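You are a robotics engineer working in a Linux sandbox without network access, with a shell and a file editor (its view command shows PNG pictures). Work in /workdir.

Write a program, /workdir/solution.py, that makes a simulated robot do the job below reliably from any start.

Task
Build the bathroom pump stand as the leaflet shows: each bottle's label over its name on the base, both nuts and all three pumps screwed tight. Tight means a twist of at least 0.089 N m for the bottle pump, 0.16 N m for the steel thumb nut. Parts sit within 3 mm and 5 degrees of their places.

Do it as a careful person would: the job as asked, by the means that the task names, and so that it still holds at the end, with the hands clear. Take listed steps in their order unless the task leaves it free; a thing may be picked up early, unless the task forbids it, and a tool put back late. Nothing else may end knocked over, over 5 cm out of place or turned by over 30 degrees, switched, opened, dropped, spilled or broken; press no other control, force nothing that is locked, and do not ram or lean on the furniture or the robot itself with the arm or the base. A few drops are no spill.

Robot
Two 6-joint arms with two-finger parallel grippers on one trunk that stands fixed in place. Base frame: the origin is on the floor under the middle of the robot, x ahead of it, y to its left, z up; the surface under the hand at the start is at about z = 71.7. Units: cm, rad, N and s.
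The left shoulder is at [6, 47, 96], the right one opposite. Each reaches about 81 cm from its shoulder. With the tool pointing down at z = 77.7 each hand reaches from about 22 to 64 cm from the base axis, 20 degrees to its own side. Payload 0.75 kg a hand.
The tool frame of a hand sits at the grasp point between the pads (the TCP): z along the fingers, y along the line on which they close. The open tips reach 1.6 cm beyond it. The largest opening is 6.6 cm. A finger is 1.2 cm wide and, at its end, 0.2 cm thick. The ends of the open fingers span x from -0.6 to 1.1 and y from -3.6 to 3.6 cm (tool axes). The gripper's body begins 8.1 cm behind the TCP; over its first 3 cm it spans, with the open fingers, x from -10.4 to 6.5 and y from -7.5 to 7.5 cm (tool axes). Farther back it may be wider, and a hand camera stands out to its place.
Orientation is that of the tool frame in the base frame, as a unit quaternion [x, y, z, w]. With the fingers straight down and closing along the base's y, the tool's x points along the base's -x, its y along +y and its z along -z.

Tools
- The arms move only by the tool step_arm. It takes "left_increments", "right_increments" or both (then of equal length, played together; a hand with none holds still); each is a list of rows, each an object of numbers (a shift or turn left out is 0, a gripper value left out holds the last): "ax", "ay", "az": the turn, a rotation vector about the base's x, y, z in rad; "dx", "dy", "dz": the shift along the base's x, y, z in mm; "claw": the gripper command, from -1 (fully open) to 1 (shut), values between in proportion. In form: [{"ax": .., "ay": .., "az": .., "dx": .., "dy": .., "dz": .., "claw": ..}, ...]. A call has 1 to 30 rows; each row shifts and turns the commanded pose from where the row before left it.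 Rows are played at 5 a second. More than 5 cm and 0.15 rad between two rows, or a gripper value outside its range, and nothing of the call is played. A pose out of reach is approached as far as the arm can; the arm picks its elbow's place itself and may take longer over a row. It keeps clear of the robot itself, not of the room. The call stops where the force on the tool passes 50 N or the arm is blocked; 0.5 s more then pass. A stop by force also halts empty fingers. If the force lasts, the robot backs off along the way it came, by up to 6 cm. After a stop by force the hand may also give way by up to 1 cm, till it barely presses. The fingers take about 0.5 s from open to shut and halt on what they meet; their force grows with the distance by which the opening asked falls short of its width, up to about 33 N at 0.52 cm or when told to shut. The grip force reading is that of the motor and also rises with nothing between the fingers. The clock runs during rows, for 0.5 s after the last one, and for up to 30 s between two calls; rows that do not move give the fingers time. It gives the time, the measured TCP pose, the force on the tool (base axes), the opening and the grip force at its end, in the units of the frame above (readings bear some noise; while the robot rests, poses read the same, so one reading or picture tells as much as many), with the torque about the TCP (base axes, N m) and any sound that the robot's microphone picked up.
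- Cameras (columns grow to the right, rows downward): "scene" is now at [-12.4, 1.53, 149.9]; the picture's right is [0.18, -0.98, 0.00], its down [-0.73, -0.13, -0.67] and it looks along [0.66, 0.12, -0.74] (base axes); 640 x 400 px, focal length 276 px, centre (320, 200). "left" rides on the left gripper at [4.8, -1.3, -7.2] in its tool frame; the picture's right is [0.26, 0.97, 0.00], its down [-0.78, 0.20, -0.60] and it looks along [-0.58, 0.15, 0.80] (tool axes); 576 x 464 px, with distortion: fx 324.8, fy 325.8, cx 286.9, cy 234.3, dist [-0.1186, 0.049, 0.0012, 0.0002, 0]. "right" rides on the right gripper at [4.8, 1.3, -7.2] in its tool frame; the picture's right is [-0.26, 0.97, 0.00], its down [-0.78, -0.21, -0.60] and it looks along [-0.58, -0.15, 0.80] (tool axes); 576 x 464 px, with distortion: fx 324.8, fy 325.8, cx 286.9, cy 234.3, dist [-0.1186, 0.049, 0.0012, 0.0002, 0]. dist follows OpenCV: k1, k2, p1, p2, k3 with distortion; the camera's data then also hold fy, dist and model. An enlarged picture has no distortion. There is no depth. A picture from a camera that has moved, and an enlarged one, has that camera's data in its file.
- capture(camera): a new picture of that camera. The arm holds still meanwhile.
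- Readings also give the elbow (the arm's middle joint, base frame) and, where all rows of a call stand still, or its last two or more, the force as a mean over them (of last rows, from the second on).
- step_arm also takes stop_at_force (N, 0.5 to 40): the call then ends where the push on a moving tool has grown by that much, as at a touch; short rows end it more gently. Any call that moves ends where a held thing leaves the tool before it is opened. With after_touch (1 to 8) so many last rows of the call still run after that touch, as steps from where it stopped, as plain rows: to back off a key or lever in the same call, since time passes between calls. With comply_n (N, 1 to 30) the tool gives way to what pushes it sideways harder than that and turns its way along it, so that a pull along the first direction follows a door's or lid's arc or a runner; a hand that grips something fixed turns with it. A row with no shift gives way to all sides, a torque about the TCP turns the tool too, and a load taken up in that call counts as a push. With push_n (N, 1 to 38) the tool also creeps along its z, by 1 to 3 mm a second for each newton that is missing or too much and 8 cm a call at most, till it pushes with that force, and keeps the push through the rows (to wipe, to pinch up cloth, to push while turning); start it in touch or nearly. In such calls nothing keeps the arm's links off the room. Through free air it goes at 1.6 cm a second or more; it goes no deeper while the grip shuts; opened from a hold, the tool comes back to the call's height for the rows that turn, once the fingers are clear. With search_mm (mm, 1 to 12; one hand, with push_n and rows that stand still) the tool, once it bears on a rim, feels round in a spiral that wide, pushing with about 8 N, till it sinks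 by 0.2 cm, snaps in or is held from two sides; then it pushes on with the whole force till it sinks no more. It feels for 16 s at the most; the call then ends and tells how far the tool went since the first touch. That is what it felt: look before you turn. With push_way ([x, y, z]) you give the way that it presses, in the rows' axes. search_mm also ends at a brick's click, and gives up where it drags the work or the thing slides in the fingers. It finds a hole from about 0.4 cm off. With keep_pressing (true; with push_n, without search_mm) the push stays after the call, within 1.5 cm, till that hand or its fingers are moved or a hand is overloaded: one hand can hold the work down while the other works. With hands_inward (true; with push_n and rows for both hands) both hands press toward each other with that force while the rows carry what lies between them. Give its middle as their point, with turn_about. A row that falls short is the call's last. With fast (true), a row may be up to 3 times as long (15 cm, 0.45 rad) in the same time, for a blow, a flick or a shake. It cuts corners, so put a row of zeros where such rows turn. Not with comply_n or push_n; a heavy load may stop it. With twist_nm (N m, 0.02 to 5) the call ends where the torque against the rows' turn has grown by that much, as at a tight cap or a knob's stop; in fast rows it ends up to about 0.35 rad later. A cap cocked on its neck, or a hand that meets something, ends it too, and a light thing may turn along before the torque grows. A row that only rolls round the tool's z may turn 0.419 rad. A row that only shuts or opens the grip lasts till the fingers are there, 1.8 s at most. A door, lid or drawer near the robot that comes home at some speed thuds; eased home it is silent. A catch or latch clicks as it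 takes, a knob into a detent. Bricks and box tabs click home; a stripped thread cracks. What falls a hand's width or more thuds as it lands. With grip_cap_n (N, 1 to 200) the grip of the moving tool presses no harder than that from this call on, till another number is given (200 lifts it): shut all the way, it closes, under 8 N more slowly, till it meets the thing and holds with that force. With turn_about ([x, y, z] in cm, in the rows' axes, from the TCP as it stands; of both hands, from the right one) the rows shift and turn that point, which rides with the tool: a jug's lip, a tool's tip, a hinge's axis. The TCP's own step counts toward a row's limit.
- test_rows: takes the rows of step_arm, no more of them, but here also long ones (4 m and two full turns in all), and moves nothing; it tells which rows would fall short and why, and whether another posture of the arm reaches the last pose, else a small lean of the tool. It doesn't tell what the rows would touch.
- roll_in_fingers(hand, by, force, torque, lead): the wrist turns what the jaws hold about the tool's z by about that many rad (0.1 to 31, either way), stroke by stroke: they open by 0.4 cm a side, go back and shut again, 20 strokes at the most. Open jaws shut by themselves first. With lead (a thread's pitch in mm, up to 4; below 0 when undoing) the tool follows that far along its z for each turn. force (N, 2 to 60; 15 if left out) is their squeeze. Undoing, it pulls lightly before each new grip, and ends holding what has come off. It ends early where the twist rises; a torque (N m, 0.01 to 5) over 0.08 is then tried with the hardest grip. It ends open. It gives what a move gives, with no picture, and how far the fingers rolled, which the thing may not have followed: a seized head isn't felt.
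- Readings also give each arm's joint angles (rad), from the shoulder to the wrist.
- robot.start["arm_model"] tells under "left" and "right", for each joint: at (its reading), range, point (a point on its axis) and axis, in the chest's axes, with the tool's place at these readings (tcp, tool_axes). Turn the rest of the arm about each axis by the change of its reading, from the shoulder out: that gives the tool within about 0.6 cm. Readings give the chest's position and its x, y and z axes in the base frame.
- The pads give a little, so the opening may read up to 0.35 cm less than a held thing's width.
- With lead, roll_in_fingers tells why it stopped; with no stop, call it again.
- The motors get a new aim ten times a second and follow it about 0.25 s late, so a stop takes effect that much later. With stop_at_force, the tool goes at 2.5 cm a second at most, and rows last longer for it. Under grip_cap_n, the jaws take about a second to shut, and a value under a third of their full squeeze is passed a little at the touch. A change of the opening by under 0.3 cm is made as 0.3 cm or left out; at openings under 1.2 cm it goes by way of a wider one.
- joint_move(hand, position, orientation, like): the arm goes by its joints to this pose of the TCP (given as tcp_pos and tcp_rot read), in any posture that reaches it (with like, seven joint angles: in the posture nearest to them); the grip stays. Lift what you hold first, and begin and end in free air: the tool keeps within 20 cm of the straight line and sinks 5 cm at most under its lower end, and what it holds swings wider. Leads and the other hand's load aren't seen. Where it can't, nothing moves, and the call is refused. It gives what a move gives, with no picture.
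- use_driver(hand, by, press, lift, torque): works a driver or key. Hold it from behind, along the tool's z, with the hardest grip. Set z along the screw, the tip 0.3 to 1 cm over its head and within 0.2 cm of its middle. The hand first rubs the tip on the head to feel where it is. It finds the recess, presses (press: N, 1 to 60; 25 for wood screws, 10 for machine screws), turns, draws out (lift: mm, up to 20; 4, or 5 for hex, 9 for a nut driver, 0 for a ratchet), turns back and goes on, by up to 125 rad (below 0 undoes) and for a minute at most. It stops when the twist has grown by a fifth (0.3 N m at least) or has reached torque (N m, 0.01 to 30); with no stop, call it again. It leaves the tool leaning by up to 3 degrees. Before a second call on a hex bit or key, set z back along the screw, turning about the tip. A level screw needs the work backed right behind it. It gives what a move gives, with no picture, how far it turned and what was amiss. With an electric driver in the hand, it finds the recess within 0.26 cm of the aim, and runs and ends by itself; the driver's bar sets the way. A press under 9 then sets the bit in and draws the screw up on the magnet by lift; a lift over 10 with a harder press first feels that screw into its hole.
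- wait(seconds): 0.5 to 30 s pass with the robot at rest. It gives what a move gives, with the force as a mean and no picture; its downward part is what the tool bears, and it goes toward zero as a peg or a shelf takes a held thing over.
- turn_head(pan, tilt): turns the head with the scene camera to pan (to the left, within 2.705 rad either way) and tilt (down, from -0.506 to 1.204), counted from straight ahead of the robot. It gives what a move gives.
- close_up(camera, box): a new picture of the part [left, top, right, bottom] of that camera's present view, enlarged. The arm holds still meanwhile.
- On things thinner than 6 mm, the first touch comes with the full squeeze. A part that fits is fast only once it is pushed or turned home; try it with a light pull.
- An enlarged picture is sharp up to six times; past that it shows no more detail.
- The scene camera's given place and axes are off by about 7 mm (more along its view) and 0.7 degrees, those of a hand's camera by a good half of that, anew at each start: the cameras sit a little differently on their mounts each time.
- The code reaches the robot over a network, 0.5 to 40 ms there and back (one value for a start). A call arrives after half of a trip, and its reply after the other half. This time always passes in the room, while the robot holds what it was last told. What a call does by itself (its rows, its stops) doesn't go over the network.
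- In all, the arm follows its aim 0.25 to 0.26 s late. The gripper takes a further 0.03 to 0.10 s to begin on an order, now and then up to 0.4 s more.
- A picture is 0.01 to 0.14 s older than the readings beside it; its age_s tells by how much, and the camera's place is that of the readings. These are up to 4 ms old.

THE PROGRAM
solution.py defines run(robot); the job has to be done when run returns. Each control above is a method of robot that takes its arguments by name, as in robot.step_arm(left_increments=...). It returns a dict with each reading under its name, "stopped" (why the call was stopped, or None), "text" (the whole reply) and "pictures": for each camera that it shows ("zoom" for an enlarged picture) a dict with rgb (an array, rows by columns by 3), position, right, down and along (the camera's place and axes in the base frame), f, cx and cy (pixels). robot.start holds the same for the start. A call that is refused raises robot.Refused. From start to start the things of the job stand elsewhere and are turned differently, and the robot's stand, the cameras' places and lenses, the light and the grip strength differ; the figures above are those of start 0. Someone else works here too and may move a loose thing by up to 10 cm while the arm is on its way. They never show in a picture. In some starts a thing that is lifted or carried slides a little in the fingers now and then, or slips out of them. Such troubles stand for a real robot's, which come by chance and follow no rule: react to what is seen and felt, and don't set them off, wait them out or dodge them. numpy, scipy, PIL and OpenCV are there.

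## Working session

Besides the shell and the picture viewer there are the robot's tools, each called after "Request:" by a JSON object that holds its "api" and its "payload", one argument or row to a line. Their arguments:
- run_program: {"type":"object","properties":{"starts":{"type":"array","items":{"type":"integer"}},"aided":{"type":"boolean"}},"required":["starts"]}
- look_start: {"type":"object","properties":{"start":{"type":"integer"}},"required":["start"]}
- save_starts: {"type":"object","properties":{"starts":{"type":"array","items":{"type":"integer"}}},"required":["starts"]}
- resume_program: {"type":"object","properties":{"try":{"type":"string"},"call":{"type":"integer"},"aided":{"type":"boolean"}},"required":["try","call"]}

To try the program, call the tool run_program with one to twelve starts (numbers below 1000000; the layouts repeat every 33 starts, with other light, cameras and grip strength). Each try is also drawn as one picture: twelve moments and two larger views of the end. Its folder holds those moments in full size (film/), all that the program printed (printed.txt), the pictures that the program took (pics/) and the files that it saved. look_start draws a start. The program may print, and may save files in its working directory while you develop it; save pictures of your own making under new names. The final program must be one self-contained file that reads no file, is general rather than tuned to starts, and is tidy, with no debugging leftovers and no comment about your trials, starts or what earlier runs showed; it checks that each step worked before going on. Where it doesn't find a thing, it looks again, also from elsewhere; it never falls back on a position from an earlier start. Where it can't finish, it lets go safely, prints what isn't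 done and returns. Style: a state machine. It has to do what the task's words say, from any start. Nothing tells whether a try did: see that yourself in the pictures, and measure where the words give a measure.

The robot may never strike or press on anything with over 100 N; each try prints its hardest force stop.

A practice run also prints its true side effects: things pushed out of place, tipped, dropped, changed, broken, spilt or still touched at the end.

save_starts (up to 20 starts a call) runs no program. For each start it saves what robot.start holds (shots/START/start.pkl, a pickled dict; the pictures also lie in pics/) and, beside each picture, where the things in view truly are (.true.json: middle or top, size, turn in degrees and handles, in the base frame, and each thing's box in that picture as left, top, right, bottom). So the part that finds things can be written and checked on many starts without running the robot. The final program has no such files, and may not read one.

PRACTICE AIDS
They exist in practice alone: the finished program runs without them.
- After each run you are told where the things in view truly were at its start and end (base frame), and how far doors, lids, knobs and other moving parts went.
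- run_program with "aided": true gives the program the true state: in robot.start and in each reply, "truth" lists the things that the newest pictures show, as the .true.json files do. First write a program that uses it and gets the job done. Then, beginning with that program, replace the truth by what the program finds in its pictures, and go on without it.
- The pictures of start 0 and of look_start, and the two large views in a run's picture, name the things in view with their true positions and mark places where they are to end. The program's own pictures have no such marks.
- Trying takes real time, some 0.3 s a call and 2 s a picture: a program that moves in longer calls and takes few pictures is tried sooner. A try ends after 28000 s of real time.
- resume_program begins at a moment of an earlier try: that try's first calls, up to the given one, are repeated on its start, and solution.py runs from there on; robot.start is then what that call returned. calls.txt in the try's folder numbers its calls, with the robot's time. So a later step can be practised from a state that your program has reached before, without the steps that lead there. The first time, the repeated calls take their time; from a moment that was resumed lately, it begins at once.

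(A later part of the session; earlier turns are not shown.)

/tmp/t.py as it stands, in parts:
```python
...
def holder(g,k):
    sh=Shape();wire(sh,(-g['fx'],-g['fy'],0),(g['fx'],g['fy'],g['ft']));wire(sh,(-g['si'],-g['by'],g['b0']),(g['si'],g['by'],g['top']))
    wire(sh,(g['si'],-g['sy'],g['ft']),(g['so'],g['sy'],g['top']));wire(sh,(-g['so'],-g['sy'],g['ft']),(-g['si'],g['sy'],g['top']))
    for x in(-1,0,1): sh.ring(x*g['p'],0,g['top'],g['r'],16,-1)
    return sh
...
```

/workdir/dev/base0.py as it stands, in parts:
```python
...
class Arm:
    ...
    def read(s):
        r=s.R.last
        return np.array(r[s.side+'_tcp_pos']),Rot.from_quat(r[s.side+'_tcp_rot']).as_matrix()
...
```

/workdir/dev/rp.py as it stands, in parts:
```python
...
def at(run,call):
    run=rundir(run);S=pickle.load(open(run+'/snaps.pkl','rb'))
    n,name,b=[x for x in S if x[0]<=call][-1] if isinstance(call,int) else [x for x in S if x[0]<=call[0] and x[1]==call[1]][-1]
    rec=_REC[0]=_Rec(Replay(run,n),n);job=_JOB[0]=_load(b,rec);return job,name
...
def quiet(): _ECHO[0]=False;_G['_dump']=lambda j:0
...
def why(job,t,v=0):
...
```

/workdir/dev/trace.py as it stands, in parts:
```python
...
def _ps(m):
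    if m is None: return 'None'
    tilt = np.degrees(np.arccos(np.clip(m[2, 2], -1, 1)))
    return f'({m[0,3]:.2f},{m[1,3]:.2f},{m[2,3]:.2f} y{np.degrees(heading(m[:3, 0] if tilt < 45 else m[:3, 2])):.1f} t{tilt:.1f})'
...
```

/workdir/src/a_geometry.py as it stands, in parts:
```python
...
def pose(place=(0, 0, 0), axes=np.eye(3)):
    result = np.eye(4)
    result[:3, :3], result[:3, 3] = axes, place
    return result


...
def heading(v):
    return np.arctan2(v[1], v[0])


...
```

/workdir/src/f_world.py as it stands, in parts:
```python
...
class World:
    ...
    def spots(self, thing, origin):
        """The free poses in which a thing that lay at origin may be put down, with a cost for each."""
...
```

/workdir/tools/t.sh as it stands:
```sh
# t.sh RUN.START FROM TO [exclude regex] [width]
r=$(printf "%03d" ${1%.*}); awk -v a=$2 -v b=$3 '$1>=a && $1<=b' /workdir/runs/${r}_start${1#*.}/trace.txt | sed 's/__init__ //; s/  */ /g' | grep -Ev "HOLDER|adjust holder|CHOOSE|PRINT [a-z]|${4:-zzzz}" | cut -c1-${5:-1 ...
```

View /workdir/runs/053_start352/film.png

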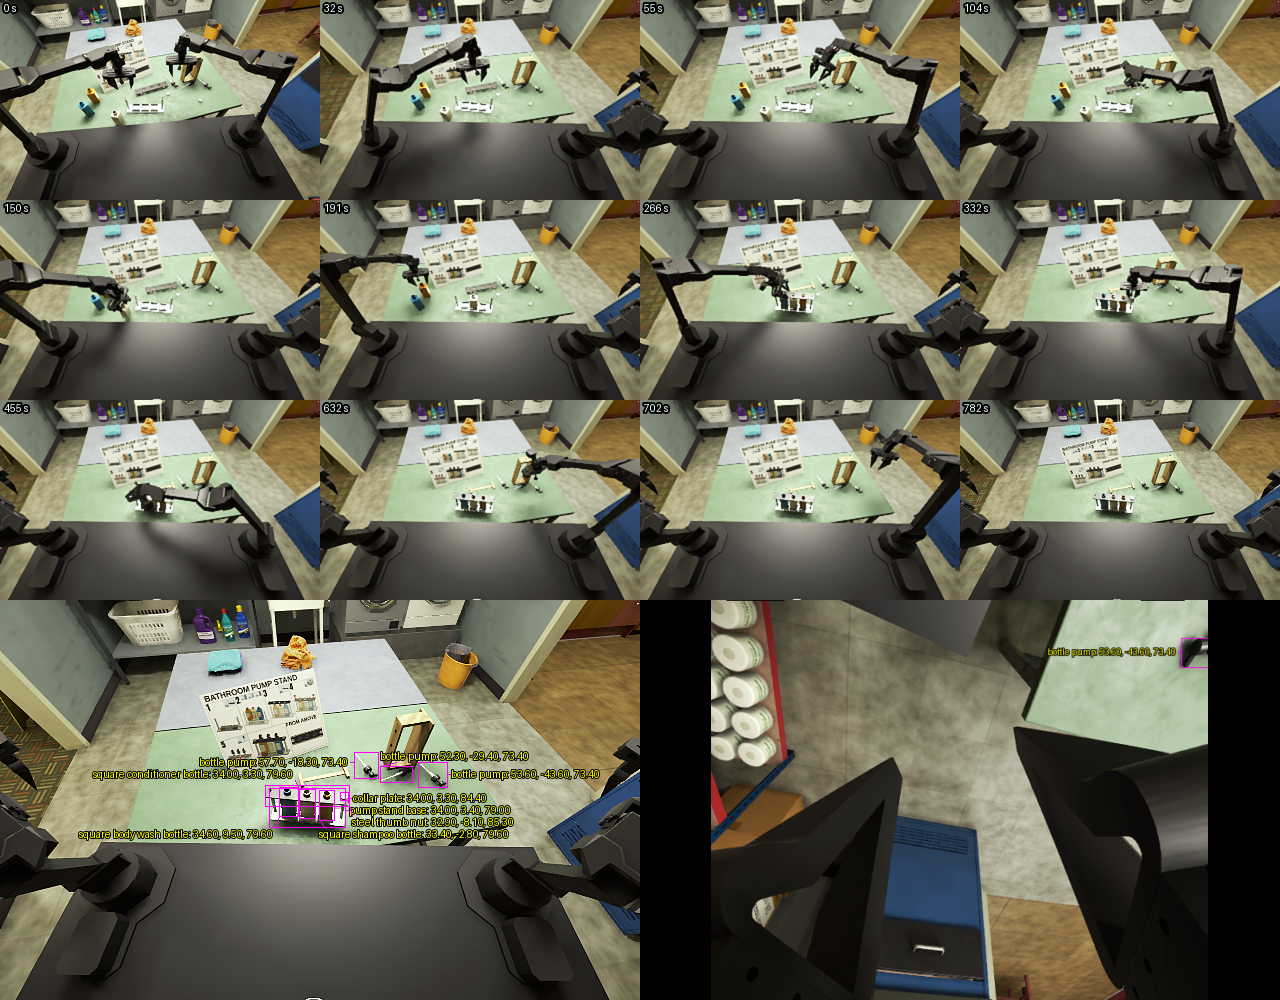

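```bash
cd /workdir && sh tools/t.sh 53.358 800 905 'twist|fit<' 220; echo; sh tools/t.sh 53.358 1380 1508 'twist|fit<' 200 | tail -40
```

```text
 803 938 adjust pump0 True (32.21,-18.63,73.52 y120.2 t89.1) ERR[-0.1 0.01 0.08] y-149 t90 
 804 939 steer 0 steps, miss d[0.07 0.04 -0.06|0.0 -0.0 0.1] 
 809 944 steer 4 steps, miss d[-0.01 0.06 -0.16|0.4 -0.6 -0.8] 
 810 946 set_opening left 0.0 -> 2.94 grip32.0 
 811 948 CARRY pump0
 813 948 see_load (32.23,-18.66,76.62 y120.5 t90.5) ERR[-0.17 0.08 0.05] y-150 t90 open2.94 
 816 953 see_load (35.57,11.94,98.86 y81.4 t0.9) ERR[ 0.43 -0.16 0.27] y82 t1 open2.94 
 816 953 SEAT pump0
 818 953 see_stand (35.44,12.29,71.96 y80.9 t0.0) ERR[ 0.44 -0.21 0.06] y82 t0 drift[0.03 0.15 0.01] -0.02 
 821 955 see_load (35.38,12.26,96.78 y81.4 t0.3) ERR[ 0.48 -0.16 0.28] y81 t1 open2.94 
 823 955 see_stand (35.49,12.28,71.97 y81.3 t0.0) ERR[ 0.49 -0.22 0.07] y82 t0 drift[0.01 0.14 0.03] -0.02 
 828 960 steer 5 steps, miss d[0.11 -0.00 0.04|-0.1 0.1 0.5] 
 829 962 press miss d[-0.20 0.02 0.01|0.1 0.3 -0.2] F[0.9, -0.6, 4.3] 
 829 962 lower to 9.30 at 9.31 
 830 964 press miss d[-0.08 -0.02 0.09|0.8 0.9 -0.7] F[-3.7, 0.4, 2.1] 
 830 964 lower to 7.60 at 7.69 
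 830 964 !! SEAT pump0 Mishap('the arm has no way to its aim') @ fine_step<press<_lower<seat
 830 964 RECOVER pump0
 837 966 find leaflet(71,4) holder(53,-28) base(35,12) pump0(36,12) pump2(57,-32) 
 837 966 find leaflet(71,4) holder(53,-28) base(35,12) pump0(36,12) pump2(57,-32) 
 837 966 CARRY pump0
 839 966 see_load (35.57,12.10,98.61 y80.9 t1.3) ERR[ 0.44 -0.18 0.2 ] y81 t1 open2.94 
 839 966 route pump0 held bold - -> l w3.0 t46 o2.2 c1.8 slot0 
 842 969 see_load (35.33,12.20,98.34 y81.3 t0.3) ERR[ 0.43 -0.21 0.14] y81 t0 open2.94 
 842 969 SEAT pump0
 844 969 see_stand (35.47,12.28,71.98 y81.3 t0.0) ERR[ 0.47 -0.22 0.08] y82 t0 drift[0.01 0.14 0.03] -0.04 
 847 971 see_load (35.53,12.19,96.95 y81.1 t0.2) ERR[ 0.54 -0.22 0.25] y81 t0 open2.94 
 849 971 see_stand (35.42,12.28,71.98 y80.9 t0.0) ERR[ 0.42 -0.22 0.08] y82 t0 drift[0.02 0.15 0.03] -0.04 
 851 973 steer 2 steps, miss d[0.02 0.08 0.12|0.7 0.1 -0.2] 
 852 975 press miss d[-0.31 -0.02 -0.11|-0.1 0.5 -0.1] F[0.8, -0.8, 4.0] 
 852 975 lower to 9.30 at 9.19 
 853 976 press miss d[-0.24 -0.08 -0.08|0.8 1.0 -0.7] F[-2.9, 1.3, 2.5] 
 853 976 lower to 7.60 at 7.52 
 853 976 !! SEAT pump0 Mishap('the arm has no way to its aim') @ fine_step<press<_lower<seat
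 853 976 RECOVER pump0
 860 979 find leaflet(71,4) holder(53,-28) base(35,12) pump0(35,12) pump2(57,-32) 
 860 979 find leaflet(71,4) holder(53,-28) base(35,12) pump0(35,12) pump2(57,-32) 
 860 979 CARRY pump0
 862 979 see_load (35.29,12.13,98.39 y80.6 t1.5) ERR[ 0.44 -0.15 0.17] y80 t2 open2.94 
 862 979 route pump0 held aside bold - -> l w3.0 t44 o2.2 c0.2 @42,37 cpu6
 865 991 see_load (41.83,36.61,76.23 y29.6 t87.8) ERR[ 0.99 -0.18 0.26] y127 t86 open2.92 
 865 991 SET_DOWN pump0
 867 994 steer 1 steps, miss d[0.06 -0.03 0.02|-0.1 0.0 -0.0] 
 868 995 press miss d[0.07 -0.03 0.54|-0.1 0.0 0.0] F[-3.8, 1.0, 8.9] 
 868 995 RELEASE pump0
 871 999 EXAMINE pump0
 875 1002 find leaflet(71,4) holder(53,-28) base(35,12) pump0(42,36) pump2(57,-32) 
 875 1002 find leaflet(71,4) holder(53,-28) base(35,12) pump0(42,36) pump2(57,-32) 
 875 1002 examine pump0 (41.88,36.40,73.45 y28.6 t90.1) ERR[ 0.8 -0.42 0.05] y119 t90 w0.00 frontTrue 
 875 1002 route pump0 l w3.0 t45 o2.2 c0.2 @42,36 -> l w3.0 t45 o2.2 c1.7 slot0 
 875 1002 GRASP pump0
 878 1007 adjust pump0 True (41.98,36.45,73.48 y28.8 t89.7) ERR[ 0.91 -0.38 0.06] y119 t90 
 879 1008 steer 0 steps, miss d[-0.02 -0.08 0.08|-0.2 0.2 0.3] 
 880 1010 steer 0 steps, miss d[-0.02 0.06 0.02|0.0 -0.1 0.0] 
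 881 1011 set_opening left 0.0 -> 2.94 grip31.7 
 882 1013 CARRY pump0
 884 1013 see_load (42.20,36.61,76.65 y29.0 t89.6) ERR[ 1.02 -0.32 0.04] y119 t90 open2.94 
 887 1019 see_load (35.58,11.96,98.62 y81.0 t2.1) ERR[ 0.44 -0.14 0.33] y80 t2 open2.94 
 887 1019 SEAT pump0
 889 1019 see_stand (35.48,12.29,71.99 y81.2 t0.0) ERR[ 0.48 -0.21 0.09] y82 t0 drift[0.02 0.14 0.04] -0.04 
 892 1021 see_load (35.44,12.30,96.83 y81.7 t0.1) ERR[ 0.45 -0.2 0.33] y81 t0 open2.94 
 894 1021 see_stand (35.52,12.28,72.00 y81.4 t0.0) ERR[ 0.52 -0.22 0.1 ] y82 t0 drift[0.03 0.14 0.05] -0.02 
 899 1026 steer 5 steps, miss d[-0.17 -0.10 0.02|-0.0 0.2 -0.3] 
 900 1028 press miss d[0.09 -0.01 0.07|0.1 -0.3 -0.3] F[0.0, -0.3, 4.1] 
 900 1028 lower to 9.30 at 9.37 
 901 1030 press miss d[0.26 -0.12 0.29|0.7 0.2 -0.6] F[-1.5, -0.3, 2.8] 
 901 1030 lower to 7.60 at 7.89 
 901 1030 !! SEAT pump0 Mishap('the arm has no way to its aim') @ fine_step<press<_lower<seat
 901 1030 RECOVER pump0

1466 1570 find leaflet(71,4) holder(53,-28) base(35,12) pump0? 
1466 1570 EXPLORE pump0
1468 1574 find leaflet(71,4) holder(53,-28) base(35,12) pump0? 
1468 1574 EXPLORE pump0
1470 1579 find leaflet(71,4) holder(53,-28) base(35,12) pump0? 
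1470 1579 EXPLORE pump0
1472 1584 find leaflet(71,4) holder(53,-28) base(35,12) pump0? 
1472 1584 EXPLORE pump0
1474 1588 find leaflet(71,4) holder(53,-28) base(35,12) pump0? 
1474 1588 EXPLORE pump0
1477 1596 find leaflet(71,4) holder(53,-28) base(35,12) pump0? 
1477 1596 EXPLORE pump0
1480 1605 find leaflet(71,4) holder(53,-28) base(35,12) pump0? 
1480 1605 EXPLORE pump0
1483 1612 find leaflet(71,4) holder(53,-28) base(35,12) pump0? 
1483 1612 EXPLORE pump0
1483 1612 RECOVER pump0
1484 1616 REVIEW pump0
1490 1616 find leaflet(71,4) holder(53,-28) base(35,12) pump0? 
1491 1616 fit_mounted pump0 None TRUE z12.9 y0 t0 
1491 1616 find leaflet(71,4) holder(53,-28) base(35,12) pump0(41,36) 
1491 1616 EXAMINE pump0
1495 1622 find leaflet(71,4) holder(53,-28) base(35,12) pump0(42,36) 
1495 1622 find leaflet(71,4) holder(53,-28) base(35,12) pump0(42,36) 
1495 1622 examine pump0 (41.52,36.37,73.47 y28.1 t90.0) ERR[ 0.6 -0.47 0.26] y119 t90 w0.00 frontTrue 
1495 1622 blockers pump0: [] 
1495 1622 blockers pump0: [] 
1496 1625 REVIEW -
1502 1625 find leaflet(71,4) holder(53,-28) base(35,12) pump0? 
1503 1625 fit_mounted pump0 None TRUE z12.9 y0 t0 
1503 1625 find leaflet(71,4) holder(53,-28) base(35,12) pump0(40,36) 
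1503 1625 EXAMINE pump0
1507 1631 find leaflet(71,4) holder(53,-28) base(35,12) pump0(43,37) 
1507 1631 find leaflet(71,4) holder(53,-28) base(35,12) pump0(43,37) 
1507 1631 examine pump0 (42.86,37.08,73.45 y28.2 t93.8) ERR[ 2.38 -0.66 -0.13] y119 t90 w0.00 frontTrue 
1507 1631 blockers pump0: [] 
1507 1631 blockers pump0: [] 
1507 1631 GIVE_UP -
1507 1631 FINISH -
1508 1636 PRINT Not done: the pump isn't in place
```

```bash
cd /workdir && sh tools/t.sh 53.359 500 553 'twist|fit<' 220; grep -E "examine nut|route nut" runs/053_start359/trace.txt; for d in runs/*_start{29,62,95,128,161,194}; do [ -f $d/trace.txt ] && echo $d && grep -E "examine nut|route nut|route holder" $d/trace.txt | head -12; done 2>/dev/null
```

```text
 500 576 find leaflet(76,2) holder(56,-31) base(34,-4) nut1? pump0(54,-17) pump1(55,-47) pump2(30,-32) 
 500 576 EXPLORE nut1
 503 580 find leaflet(76,2) holder(56,-31) base(34,-4) nut1? pump0(54,-17) pump1(55,-47) pump2(30,-32) 
 503 580 EXPLORE nut1
 505 584 find leaflet(76,2) holder(56,-31) base(34,-4) nut1? pump0(54,-17) pump1(55,-47) pump2(30,-32) 
 505 584 EXPLORE nut1
 505 584 RECOVER nut1
 506 587 REVIEW nut1
 512 587 find leaflet(76,2) holder(56,-31) base(34,-4) nut1? pump0(54,-17) pump1(55,-47) pump2(30,-32) 
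 512 587 find leaflet(76,2) holder(56,-31) base(34,-4) nut1(72,-32) pump0(54,-17) pump1(55,-47) pump2(30,-32) 
 512 587 EXAMINE nut1
 516 594 find leaflet(76,2) holder(56,-31) base(34,-4) nut1(71,-31) pump0(54,-17) pump1(55,-47) pump2(30,-32) 
 516 594 find leaflet(76,2) holder(56,-31) base(34,-4) nut1(71,-31) pump0(54,-17) pump1(55,-47) pump2(30,-32) 
 516 594 examine nut1 (70.96,-31.43,72.60 y26.5 t0.6) ERR[0.06 0.98 0.6 ] y174 t0 w0.00 frontTrue 
 516 594 route nut1 None 
 516 594 blockers nut1: ['holder'] 
 516 594 route holder aside None 
 516 594 blockers holder: [] 
 516 594 route nut1 bold None 
 516 594 blockers nut1: ['holder'] 
 516 594 route holder aside bold None 
 516 594 blockers holder: [] 
 517 601 REVIEW -
 523 601 find leaflet(76,2) holder(56,-31) base(34,-4) nut1? pump0(54,-17) pump1(55,-47) pump2(30,-32) 
 523 601 find leaflet(76,2) holder(56,-31) base(34,-4) nut1? pump0(54,-17) pump1(55,-47) pump2(30,-32) 
 523 601 EXPLORE nut1
 525 605 find leaflet(76,2) holder(56,-31) base(34,-4) nut1? pump0(54,-17) pump1(55,-47) pump2(30,-32) 
 525 605 EXPLORE nut1
 527 607 find leaflet(76,2) holder(56,-31) base(34,-4) nut1? pump0(54,-17) pump1(55,-47) pump2(30,-32) 
 527 607 EXPLORE nut1
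 529 610 find leaflet(76,2) holder(56,-31) base(34,-4) nut1? pump0(54,-17) pump1(55,-47) pump2(30,-32) 
 529 610 EXPLORE nut1
 531 612 find leaflet(76,2) holder(56,-31) base(34,-4) nut1? pump0(54,-17) pump1(55,-47) pump2(30,-32) 
 531 612 EXPLORE nut1
 534 620 find leaflet(76,2) holder(56,-31) base(34,-4) nut1? pump0(54,-17) pump1(55,-47) pump2(30,-32) 
 534 620 EXPLORE nut1
 536 624 find leaflet(76,2) holder(56,-31) base(34,-4) nut1? pump0(54,-17) pump1(55,-47) pump2(30,-32) 
 536 624 EXPLORE nut1
 539 628 find leaflet(76,2) holder(56,-31) base(34,-4) nut1? pump0(54,-17) pump1(55,-47) pump2(30,-32) 
 539 628 EXPLORE nut1
 541 631 find leaflet(76,2) holder(56,-31) base(34,-4) nut1? pump0(54,-17) pump1(55,-47) pump2(30,-32) 
 541 631 EXPLORE nut1
 541 631 RECOVER nut1
 542 634 REVIEW nut1
 548 634 find leaflet(76,2) holder(56,-31) base(34,-4) nut1? pump0(54,-17) pump1(55,-47) pump2(30,-32) 
 548 634 find leaflet(76,2) holder(56,-31) base(34,-4) nut1(72,-32) pump0(54,-17) pump1(55,-47) pump2(30,-32) 
 548 634 EXAMINE nut1
 552 641 find leaflet(76,2) holder(56,-31) base(34,-4) nut1(71,-31) pump0(54,-17) pump1(55,-47) pump2(30,-32) 
 552 641 find leaflet(76,2) holder(56,-31) base(34,-4) nut1(71,-31) pump0(54,-17) pump1(55,-47) pump2(30,-32) 
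 552 641 examine nut1 (71.11,-31.00,72.16 y0.0 t0.3) ERR[0.21 1.4 0.16] y174 t0 w0.00 frontTrue 
 552 641 route nut1 None 
 552 641 blockers nut1: ['holder'] 
 552 641 route holder aside None 
 552 641 blockers holder: [] 
 552 641 route nut1 bold None 
 552 641 blockers nut1: ['holder'] 
 552 641 route holder aside bold None 
 552 641 blockers holder: [] 
 552 641 GIVE_UP -
 552 641 FINISH -
 553 647 PRINT Not done: the nut isn't in place; the pump isn't in place; the pump isn't in place; the pump isn't in place
  58     81  examine nut0 (31.30,-37.60,72.07 y0.0 t0.3) ERR[1.2  0.39 0.07] y66 t0 w0.00 frontTrue 
  78    113  examine nut1 (71.83,-31.04,72.07 y0.0 t0.1) ERR[0.93 1.36 0.07] y174 t0 w0.00 frontTrue 
 132    173  examine nut1 (71.31,-30.85,72.07 y0.0 t0.1) ERR[0.41 1.55 0.07] y174 t0 w0.00 frontTrue 
 158    210  examine nut1 (71.78,-30.85,72.07 y0.0 t0.3) ERR[0.88 1.54 0.07] y174 t0 w0.00 frontTrue 
 213    270  examine nut1 (71.81,-30.95,72.07 y0.0 t0.2) ERR[0.91 1.45 0.07] y174 t0 w0.00 frontTrue 
 240    309  examine nut1 (71.77,-30.90,72.07 y0.0 t0.2) ERR[0.87 1.5  0.07] y174 t0 w0.00 frontTrue 
 283    356  examine nut1 (71.17,-30.68,72.07 y-0.0 t0.2) ERR[0.27 1.72 0.07] y174 t0 w0.00 frontTrue 
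 321    397  examine nut1 (71.78,-31.01,72.07 y0.0 t0.1) ERR[0.88 1.39 0.07] y174 t0 w0.00 frontTrue 
 321    397  route nut0 r w2.4 t0 o1.4 c0.5 @31,-38 -> r w2.4 t0 o2.2 c0.2 slot-12 
 480    547  route nut1 None 
 480    547  route nut1 bold None 
 516    594  examine nut1 (70.96,-31.43,72.60 y26.5 t0.6) ERR[0.06 0.98 0.6 ] y174 t0 w0.00 frontTrue 
 516    594  route nut1 None 
 516    594  route nut1 bold None 
 552    641  examine nut1 (71.11,-31.00,72.16 y0.0 t0.3) ERR[0.21 1.4  0.16] y174 t0 w0.00 frontTrue 
 552    641  route nut1 None 
 552    641  route nut1 bold None 
runs/045_start29
  58     78  examine nut1 (31.12,-37.49,71.99 y-0.0 t0.1)  w0.00 frontTrue 
  78    106  examine nut0 (71.58,-30.94,71.99 y-0.0 t0.1)  w0.00 frontTrue 
 140    171  examine nut0 (71.57,-30.60,72.00 y-0.1 t0.2)  w0.00 frontTrue 
 185    220  examine nut0 (71.60,-30.88,72.00 y-26.4 t0.3)  w0.00 frontTrue 
 243    277  examine nut0 (71.75,-30.84,72.00 y-0.0 t0.3)  w0.00 frontTrue 
 286    321  examine nut0 (71.78,-30.77,72.11 y-170.4 t7.9)  w0.00 frontTrue 
 286    321  route nut1 r w2.4 t0 o1.4 c0.5 @31,-37 -> r w2.4 t0 o2.2 c0.2 slot-12 
 446    469  route nut0 None 
 446    469  route holder aside r w5.0 t1 o1.6 c0.4 @56,-31 -> r w5.0 t1 o1.6 c0.3 @41,-40 
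 474    506  route nut0 r w2.4 t48 o2.2 c0.1 @72,-31 -> r w2.4 t40 o2.2 c0.7 slot12 
 490    520  examine nut0 (71.83,-31.26,71.99 y-0.0 t0.1)  w0.00 frontTrue 
 490    520  route nut0 r w2.4 t40 o2.2 c0.1 @72,-31 -> r w2.4 t40 o2.2 c0.7 slot12 
runs/048_start62
  56     80  examine nut1 (31.17,-37.53,72.06 y-0.0 t0.3) ERR[1.07 0.47 0.06] y66 t0 w0.00 frontTrue 
  76    107  examine nut0 (71.66,-31.32,72.06 y0.0 t0.1) ERR[0.86 1.08 0.06] y174 t0 w0.00 frontTrue 
 132    181  examine nut1 (31.16,-37.47,72.06 y-0.0 t0.0) ERR[1.06 0.53 0.06] y66 t0 w0.00 frontTrue 
 176    226  examine nut1 (31.18,-37.49,72.06 y-0.0 t0.2) ERR[1.08 0.51 0.06] y66 t0 w0.00 frontTrue 
 213    265  examine nut1 (31.18,-37.51,72.06 y-0.0 t0.2) ERR[1.08 0.49 0.06] y66 t0 w0.00 frontTrue 
 231    287  examine nut1 (31.16,-37.47,72.06 y-0.0 t0.2) ERR[1.06 0.53 0.06] y66 t0 w0.00 frontTrue 
 276    333  examine nut1 (31.15,-37.48,72.06 y-0.0 t0.2) ERR[1.05 0.51 0.06] y66 t0 w0.00 frontTrue 
 276    333  route nut1 r w2.4 t0 o2.2 c0.4 @31,-37 -> r w2.4 t0 o2.2 c0.2 slot-12 
 426    473  route nut0 None 
 426    473  route holder aside r w5.0 t60 o1.6 c2.5 @56,-32 -> r w5.0 t60 o1.6 c0.3 @37,-48 cpu12
 436    499  route holder held aside bold - -> r w5.0 t72 o1.6 c0.4 @37,-48 
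 457    525  route nut0 r w2.4 t40 o2.2 c0.1 @72,-31 -> r w2.4 t40 o2.2 c0.7 slot12 
runs/049_start95
  58     84  examine nut0 (31.13,-37.56,72.06 y-84.9 t2.2) ERR[1.05 0.43 0.06] y66 t0 w0.00 frontTrue 
  78    114  examine nut1 (71.06,-30.80,72.31 y0.0 t0.4) ERR[0.16 1.6  0.31] y174 t0 w0.00 frontTrue 
 155    206  examine nut1 (70.91,-31.04,72.58 y-0.0 t0.3) ERR[0.01 1.36 0.58] y174 t0 w0.00 frontTrue 
 286    318  route nut0 r w2.4 t2 o2.2 c0.1 @31,-38 -> r w2.4 t0 o2.2 c0.2 slot-12 
 439    467  route nut1 None 
 439    467  route holder aside r w5.0 t1 o1.6 c0.4 @56,-31 -> r w5.0 t1 o1.6 c0.3 @41,-40 
 455    480  route nut1 None 
 455    480  route holder aside r w5.0 t0 o1.6 c0.4 @56,-31 -> r w5.0 t0 o1.6 c0.3 @41,-40 
 487    517  route nut1 r w2.4 t40 o2.2 c0.1 @71,-31 -> r w2.4 t40 o2.2 c0.7 slot12 
 513    543  examine nut1 (78.62,-31.85,72.05 y-0.0 t0.1) ERR[1.02 1.15 0.05] y-126 t0 w0.00 frontTrue 
 513    543  route nut1 None 
 513    543  route nut1 bold None 
runs/050_start95
  58     89  examine nut0 (31.18,-37.60,72.15 y-0.0 t0.2) ERR[1.08 0.4  0.15] y66 t0 w0.00 frontTrue 
  78    122  examine nut1 (70.96,-31.00,72.61 y-0.0 t0.3) ERR[0.06 1.4  0.61] y174 t0 w0.00 frontTrue 
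 136    192  examine nut0 (31.19,-37.61,72.15 y-0.0 t0.2) ERR[1.09 0.39 0.15] y66 t0 w0.00 frontTrue 
 140    200  examine nut1 (70.86,-30.68,72.46 y-0.0 t0.1) ERR[-0.04  1.72  0.46] y174 t0 w0.00 frontTrue 
 181    246  examine nut1 (31.23,-37.54,72.15 y-0.0 t0.2) ERR[1.13 0.46 0.15] y66 t0 w0.00 frontTrue 
 185    255  examine nut0 (70.89,-31.01,72.69 y-0.0 t0.3) ERR[-0.01  1.4   0.69] y174 t0 w0.00 frontTrue 
 231    302  examine nut1 (31.20,-37.56,72.15 y-0.0 t0.2) ERR[1.1  0.44 0.15] y66 t0 w0.00 frontTrue 
 235    310  examine nut0 (70.95,-31.00,72.59 y-0.0 t0.3) ERR[0.05 1.4  0.59] y174 t0 w0.00 frontTrue 
 286    360  examine nut1 (31.20,-37.56,72.15 y-0.0 t0.2) ERR[1.1  0.44 0.15] y66 t0 w0.00 frontTrue 
 286    360  route nut1 r w2.4 t0 o1.4 c0.5 @31,-38 -> r w2.4 t0 o2.2 c0.2 slot-12 
 443    509  route nut0 None 
 443    509  route holder aside r w5.0 t1 o1.6 c0.4 @56,-31 -> r w5.0 t1 o1.6 c0.3 @41,-40 
```

```bash
cd /workdir && sed -n 60,255p src/f_world.py
```

```text
    Kind("pump", PUMP, 0.58, 27, [rest for height in (1.42, 2.05) for rest in turned(pump_lying(height), 2 * PI, 0.05)],
         [rest for height, lean in ((2.8, 0), (1.5, 0.15), (1.9, -0.15), (2.9, 0.17), (2.6, -0.2))
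          for rest in turned(pump_lying(height, lean), 2 * PI, 0.06)],
         sketch=pump_shape(sketch=True), patterns=[pump_shape(sketch=True, tube_tone=tone) for tone in (1, -1)]))}

# How a part may sit, from its slot, if it has got stuck on its way in.
ASKEW = {"bottle": [shift(z=rise) @ turn @ turn_x(lean) @ turn.T for turn in turned(EYE, 2 * PI, PI / 8)
                    for rise, lean in ((0.1, 0.06), (0.2, 0.11), (1.5, 0.1), (1.3, 0.2))] + [shift(z=1.6)],
         "plate": [shift(z=rise) @ turn_y(lean) for rise, lean in ((1.7, 0), (2.2, 0), (0.9, 0.075), (0.9, -0.075))]}


class Thing:
    """A thing on the table. Its pose is None while it is lost; slot is its pose on the base."""

    def __init__(self, kind, name=None):
        self.kind, self.name = KINDS[kind], name or kind
        self.last_pose, self.unexplored, self.warmth, self.moves, self.twisted = None, 1.0, 0.0, 0, 0.0
        self.lose()

    def lose(self):
        self.pose, self.solid = None, None
        self.doubt()

    def doubt(self):
        """Keeps no more of what is known about the thing than roughly where it is."""
        self.slot, self.examined, self.tight = None, False, False
        self.front_known = self.kind.name != "bottle"

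    def set_pose(self, where):
        self.pose, self.last_pose, self.solid = where, where, self.kind.shape.solid.at(where)

    @property
    def shape(self):
        return LABELLED_BOTTLE if self.kind.name == "bottle" and self.front_known else self.kind.shape

    @property
    def done(self):
        return self.slot is not None and (self.tight or self.kind.name in ("bottle", "plate"))


class World:
    def __init__(self, shoulder_height):
        self.table, self.deck, self.rest = 72.0, DECK.at(shift(z=shoulder_height)), None
        self.leaflet, self.holder, self.base, self.plate = (Thing(n) for n in ("leaflet", "holder", "base", "plate"))
        self.bottles = [Thing("bottle", name + " bottle") for name in ("body wash", "conditioner", "shampoo")]
        self.nuts, self.pumps = [Thing("nut") for _ in range(2)], [Thing("pump") for _ in range(3)]
        self.steps = [self.bottles, [self.plate], self.nuts, self.pumps]
        self.parts = sum(self.steps, [])
        self.things = [self.leaflet, self.holder, self.base] + self.parts
        self.pockets, self.holder_home = [POCKET_PITCH, 0, -POCKET_PITCH], None
        xs, ys = (np.arange(low + 2, high, 2.0) for low, high in zip(*ZONE))
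        self.grid, self.grid_shape = np.array(list(itertools.product(xs, ys, [0.0]))), (len(xs), len(ys))
        self.unseen, self.bare = np.ones(len(self.grid)), np.zeros(len(self.grid), bool)

    def shrunk(self, marks):
        """Marks on the grid as a table, without those at the rim of a marked area."""
        return cv2.erode(marks.reshape(self.grid_shape).astype(np.uint8), np.ones((3, 3)))

    def solids(self, *left_out):
        left_out += tuple(self.riders()) if self.holder in left_out else ()
        things = [t.solid for t in self.things if t.solid and t not in left_out]
        return things + [self.deck] + ([self.rest] if self.rest else [])

    @property
    def mounted(self):
        return [t for t in self.parts if t.slot is not None]

    @property
    def loose(self):
        return [t for t in self.parts if t.slot is None and t.solid]

    @property
    def holder_away(self):
        if self.holder_home is None or self.holder.pose is None:
            return self.holder_home is not None
        return norm(difference(self.holder.pose, self.holder_home) * (1, 1, 1, 10, 10, 10)) > 2.5

    def riders(self):
        """The small parts that lie in the holder and go where it goes."""
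        small = [t for t in self.nuts + self.pumps if t.solid and self.holder.solid]
        return [t for t in small
                if (np.abs(put(inv(self.holder.pose) @ t.pose, (0, 0, 0.8)) - 5 * UP) < (10.5, 4.6, 4.2)).all()]

    def body(self, thing):
        """The solid that moves with a thing, in its own frame."""
        if thing is not self.holder:
            return thing.kind.shape.solid
        pieces = [put(inv(thing.pose) @ t.pose, piece) for t in self.riders() for piece in t.kind.shape.pieces]
        return Solid.around(HOLDER.pieces + pieces, HOLDER.step)

    def move(self, thing, where):
        """Moves a thing together with what is on it."""
        for rider in self.riders() if thing is self.holder else []:
            rider.set_pose(where @ inv(thing.pose) @ rider.pose)
        for part in self.mounted if thing is self.base else []:
            part.set_pose(where @ part.slot)
        thing.set_pose(where)

    def mount(self, thing, slot):
        thing.slot, thing.examined = slot, True
        thing.set_pose(self.base.pose @ slot)

    @contextlib.contextmanager
    def supposing(self, moved=(), gone=(), finished=False):
        """Within this, some things are moved or gone, and the stand may be as good as finished."""
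        saved = [dict(vars(t)) for t in self.things]
        for thing, where in moved:
            self.move(thing, where)
        for thing in gone:
            thing.solid = None
        if finished:
            self.base.solid = FINISHED_STAND.at(self.base.pose)
        try:
            yield
        finally:
            for thing, state in zip(self.things, saved):
                vars(thing).update(state)

    def stand(self):
        """The shape of the base with the bottles and the plate that are on it, and those things."""
        members = [t for t in self.mounted if t.kind.name in ("bottle", "plate")]
        return Shape.joined([(BASE, EYE)] + [(t.kind.shape, t.slot) for t in members]), members + [self.base]

    def slots(self, thing):
        """The poses, in the base's frame, in which this thing may be let go, with a cost for each."""
        if thing is self.holder:
            return [inv(self.base.pose) @ (thing.pose if self.holder_home is None else self.holder_home)], [0]
        if thing in self.bottles:
            return [shift(self.pockets[self.bottles.index(thing)], 0, SEAT)], [0]
        if thing is self.plate:
            return [shift(z=POST_TOP) @ turn_z(yaw) for yaw in (0, PI)], [0, 0]
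        if thing in self.nuts:
            places, z = (-POST_X, POST_X), NUT_SEAT + NUT_TRAVEL
        else:
            places, z = self.pockets, PUMP_SEAT + PUMP_TRAVEL
        taken = [t.slot[0, 3] for t in self.mounted if t.kind is thing.kind and t is not thing]
        slots = [shift(x, 0, z) @ turn for x in places if all(abs(x - other) > 1 for other in taken)
                 for turn in turned(EYE, 2 * PI, PI / 12)]
        return slots, [0.08 * abs(slot[0, 3]) + 0.3 * (slot[0, 0] < 0.99) for slot in slots]

    def slot_at(self, thing, where):
        """The slot in which a thing seen at this pose sits, or None."""
        local, lean = inv(self.base.last_pose) @ where, 0.05 if thing in self.bottles else 0.09
        off = 0.5 if thing in self.pumps else 0.35
        for slot in self.slots(thing)[0]:
            if thing in self.pumps and is_perched(local) and norm(local[:2, 3] - slot[:2, 3]) < 1:
                return local
            if thing in self.nuts + self.pumps:
                height = np.clip(local[2, 3], NUT_SEAT if thing in self.nuts else PUMP_SEAT, slot[2, 3])
                slot = shift(slot[0, 3], 0, height) @ turn_z(heading(local[:3, 0]))
            if (np.abs(difference(local, slot)) < (off, off, off, lean, lean, 0.08)).all():
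                return slot
        return None

    def on_stand(self, where):
        """Tells whether a thing at this pose stands in the base or sits on it."""
        x, y, z = put(inv(self.base.last_pose), where[:3, 3])
        return abs(x) < POST_X + 1 and abs(y) < 1 and z > 0.3 and where[2, 2] > 0.95

    def spots(self, thing, origin):
        """The free poses in which a thing that lay at origin may be put down, with a cost for each."""
        def same_side_up(lying, step):
            return max((lying @ turn for turn in turned(EYE, 2 * PI, step)), key=lambda m: m[2, :3] @ origin[2, :3])

        if thing is self.plate and self.rest:
            moves = list(itertools.product((-3, 0, 3), (-1.7, 0, 1.7), (-0.2, 0, 0.2)))
            poses = [self.rest.where @ shift(x, y, REST_HEIGHT) @ turn_z(yaw) for x, y, yaw in moves]
            return poses, 0.2 * norm(moves, axis=1)
        rests = [same_side_up(pump_lying(COLLAR_RADIUS) @ shift(z=2), PI / 12) if thing in self.pumps else EYE]
        if thing in self.bottles and origin[2, 2] < 0.7:
            rests.append(same_side_up(shift(z=BOTTLE_HALF) @ turn_y(PI / 2) @ shift(z=-7), PI / 2))
        if thing in self.nuts and origin[2, 2] < -0.5:
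            rests += [nut_on_rim(0.17) @ turn for turn in turned(EYE, 2 * PI, PI / 6)]
        if thing is self.holder:
            rests = [pose((0, 0, origin[2, 3] - HOLDER.solid.at(origin).low[2]), origin[:3, :3])]
        turns = [turn for rest in rests for turn in turned(rest, 2 * PI, PI / 2 if thing in self.nuts else PI / 6)]
        body, others = self.body(thing), self.solids(thing)
        outlines = [body.at(turn).points[::len(body.points) // 50] for turn in turns]
        vacated = thing.solid.distance(self.grid + UP * (self.table + 0.3)) < 2.5
        bare = self.shrunk(self.bare | vacated)
        poses, costs, berth = [], [], 38 if thing is self.holder else 0
        places = set(itertools.product(range(25, 62, 4), range(-60, 58, 4)))
        if thing in self.nuts:
            places |= set(itertools.product(range(25, 52, 2), range(-14, 15, 2)))
        for x, y in sorted(places):
            for turn, outline in zip(turns, outlines):
                points = outline + (x, y, self.table)
                cells = np.round((points - self.grid[0])[:, :2] / 2).astype(int)
                if (cells >= 0).all() and (cells < bare.shape).all() and bare[tuple(cells.T)].all():
                    low, high = points.min(0) - 6, points.max(0) + 6
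                    near = [other for other in others if (high > other.low).all() and (low < other.high).all()]
                    gap = min([6] + [other.distance(points).min() for other in near])
                    if gap > 2:
                        poses.append(shift(x, y, self.table) @ turn)
                        costs.append(0.3 * (6 - gap) + 0.02 * abs(norm((x, y) - self.base.pose[:2, 3]) - berth))
        return poses, costs
```

View /workdir/runs/053_start359/film.png

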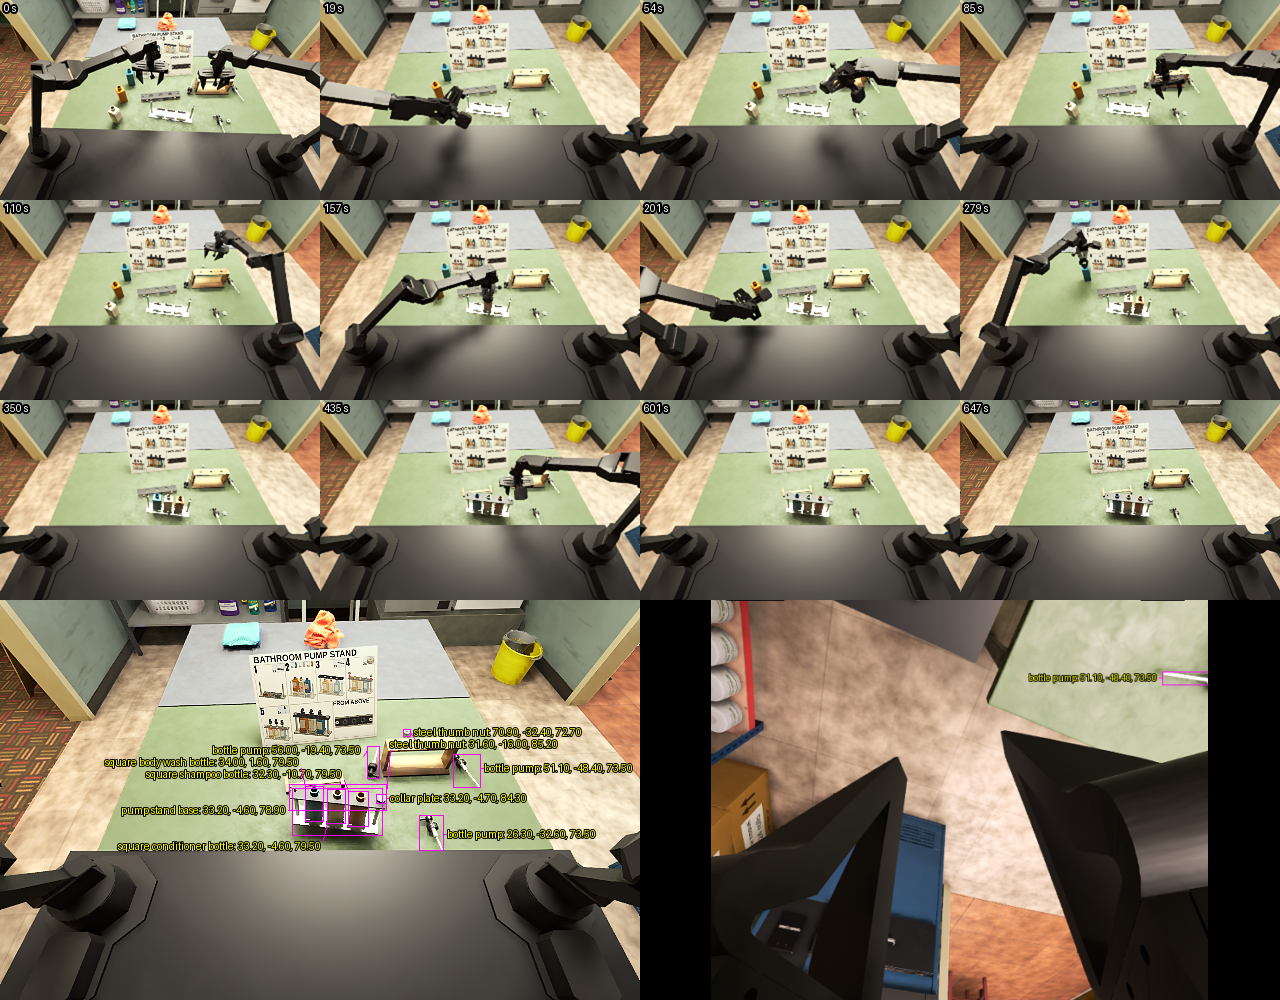

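```bash
cd /workdir && cat > dev/q_2.py <<'E'
exec(open('/workdir/dev/rp.py').read());quiet()
import time
job,name=at('53.359',(480,'CHOOSE'));P,W=job.planner,job.world
t0=time.time();S,C=W.spots(W.holder,W.holder.pose);print(len(S),time.time()-t0)
print([(int(s[0,3]),int(s[1,3]),int(np.degrees(heading(s[:3,0])))) for s in S if s[1,3]<0])
print(_ps(W.holder.pose),why(job,W.holder))
B=W.bare.reshape(W.grid_shape)
print(W.grid[0])
for r in B[::-1]: print(''.join('.' if c else '#' for c in r[::-1]))
print(W.nuts[1].pose[:3,3],why(job,W.nuts[1]))
E
python3 dev/q_2.py; grep -n "bare" src/h_eyes.py
```

```text
178 0.056157588958740234
[]
(55.96,-31.44,72.30 y93.2 t0.5) ({'p:holder': 44, 'ok': 161, 'empty': 1}, (-0.04, 'p', 'holder'))
[ 21. -62.   0.]
#.#.##................#######################.....................
##..##................#######################.....................
##....#...............#######################.....................
#......................######################.....................
#..#.................########################.....#...............
#..###..#............########################.....#...............
##..#..#.............####################......#############......
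####....#............##############...........#############.......
#.###...#..............#####..................#############.......
##..........................................#.#######....##.......
####.....#...................................##.....#######.......
#####.....#.#................................##############.......
##..#...#..................................#.############.#.......
##...##...................................##.############..#......
####.................................#....##.###########...#......
#####................................#....##.###########...#......
###.#.......................#....#####.......#.####.###....#......
###.........................######.........................##.....
###............................##.#...............................
####..........................#...................................
##.##....#....................#...................................
##.#######....................#.##.........#......................
#########.....................############.#......................
#########.....................#############.......................
#########.....................#############.......#...............
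########.........................##########.......##..............
######....#...............................#.......##..............
#######.................................#..........#..............
#######...........................................................
####..............################################################
##################################################################
[ 71.78 -31.01  72.07] ({'p:holder': 8}, (-0.02, 'p', 'holder'))
308:        """Looks over the table: drops what is no longer there, finds what is lost, notes where it is bare."""
330:            world.bare[shown] |= norm(tints - np.median(tints[near], 0), axis=1) < 0.025
```

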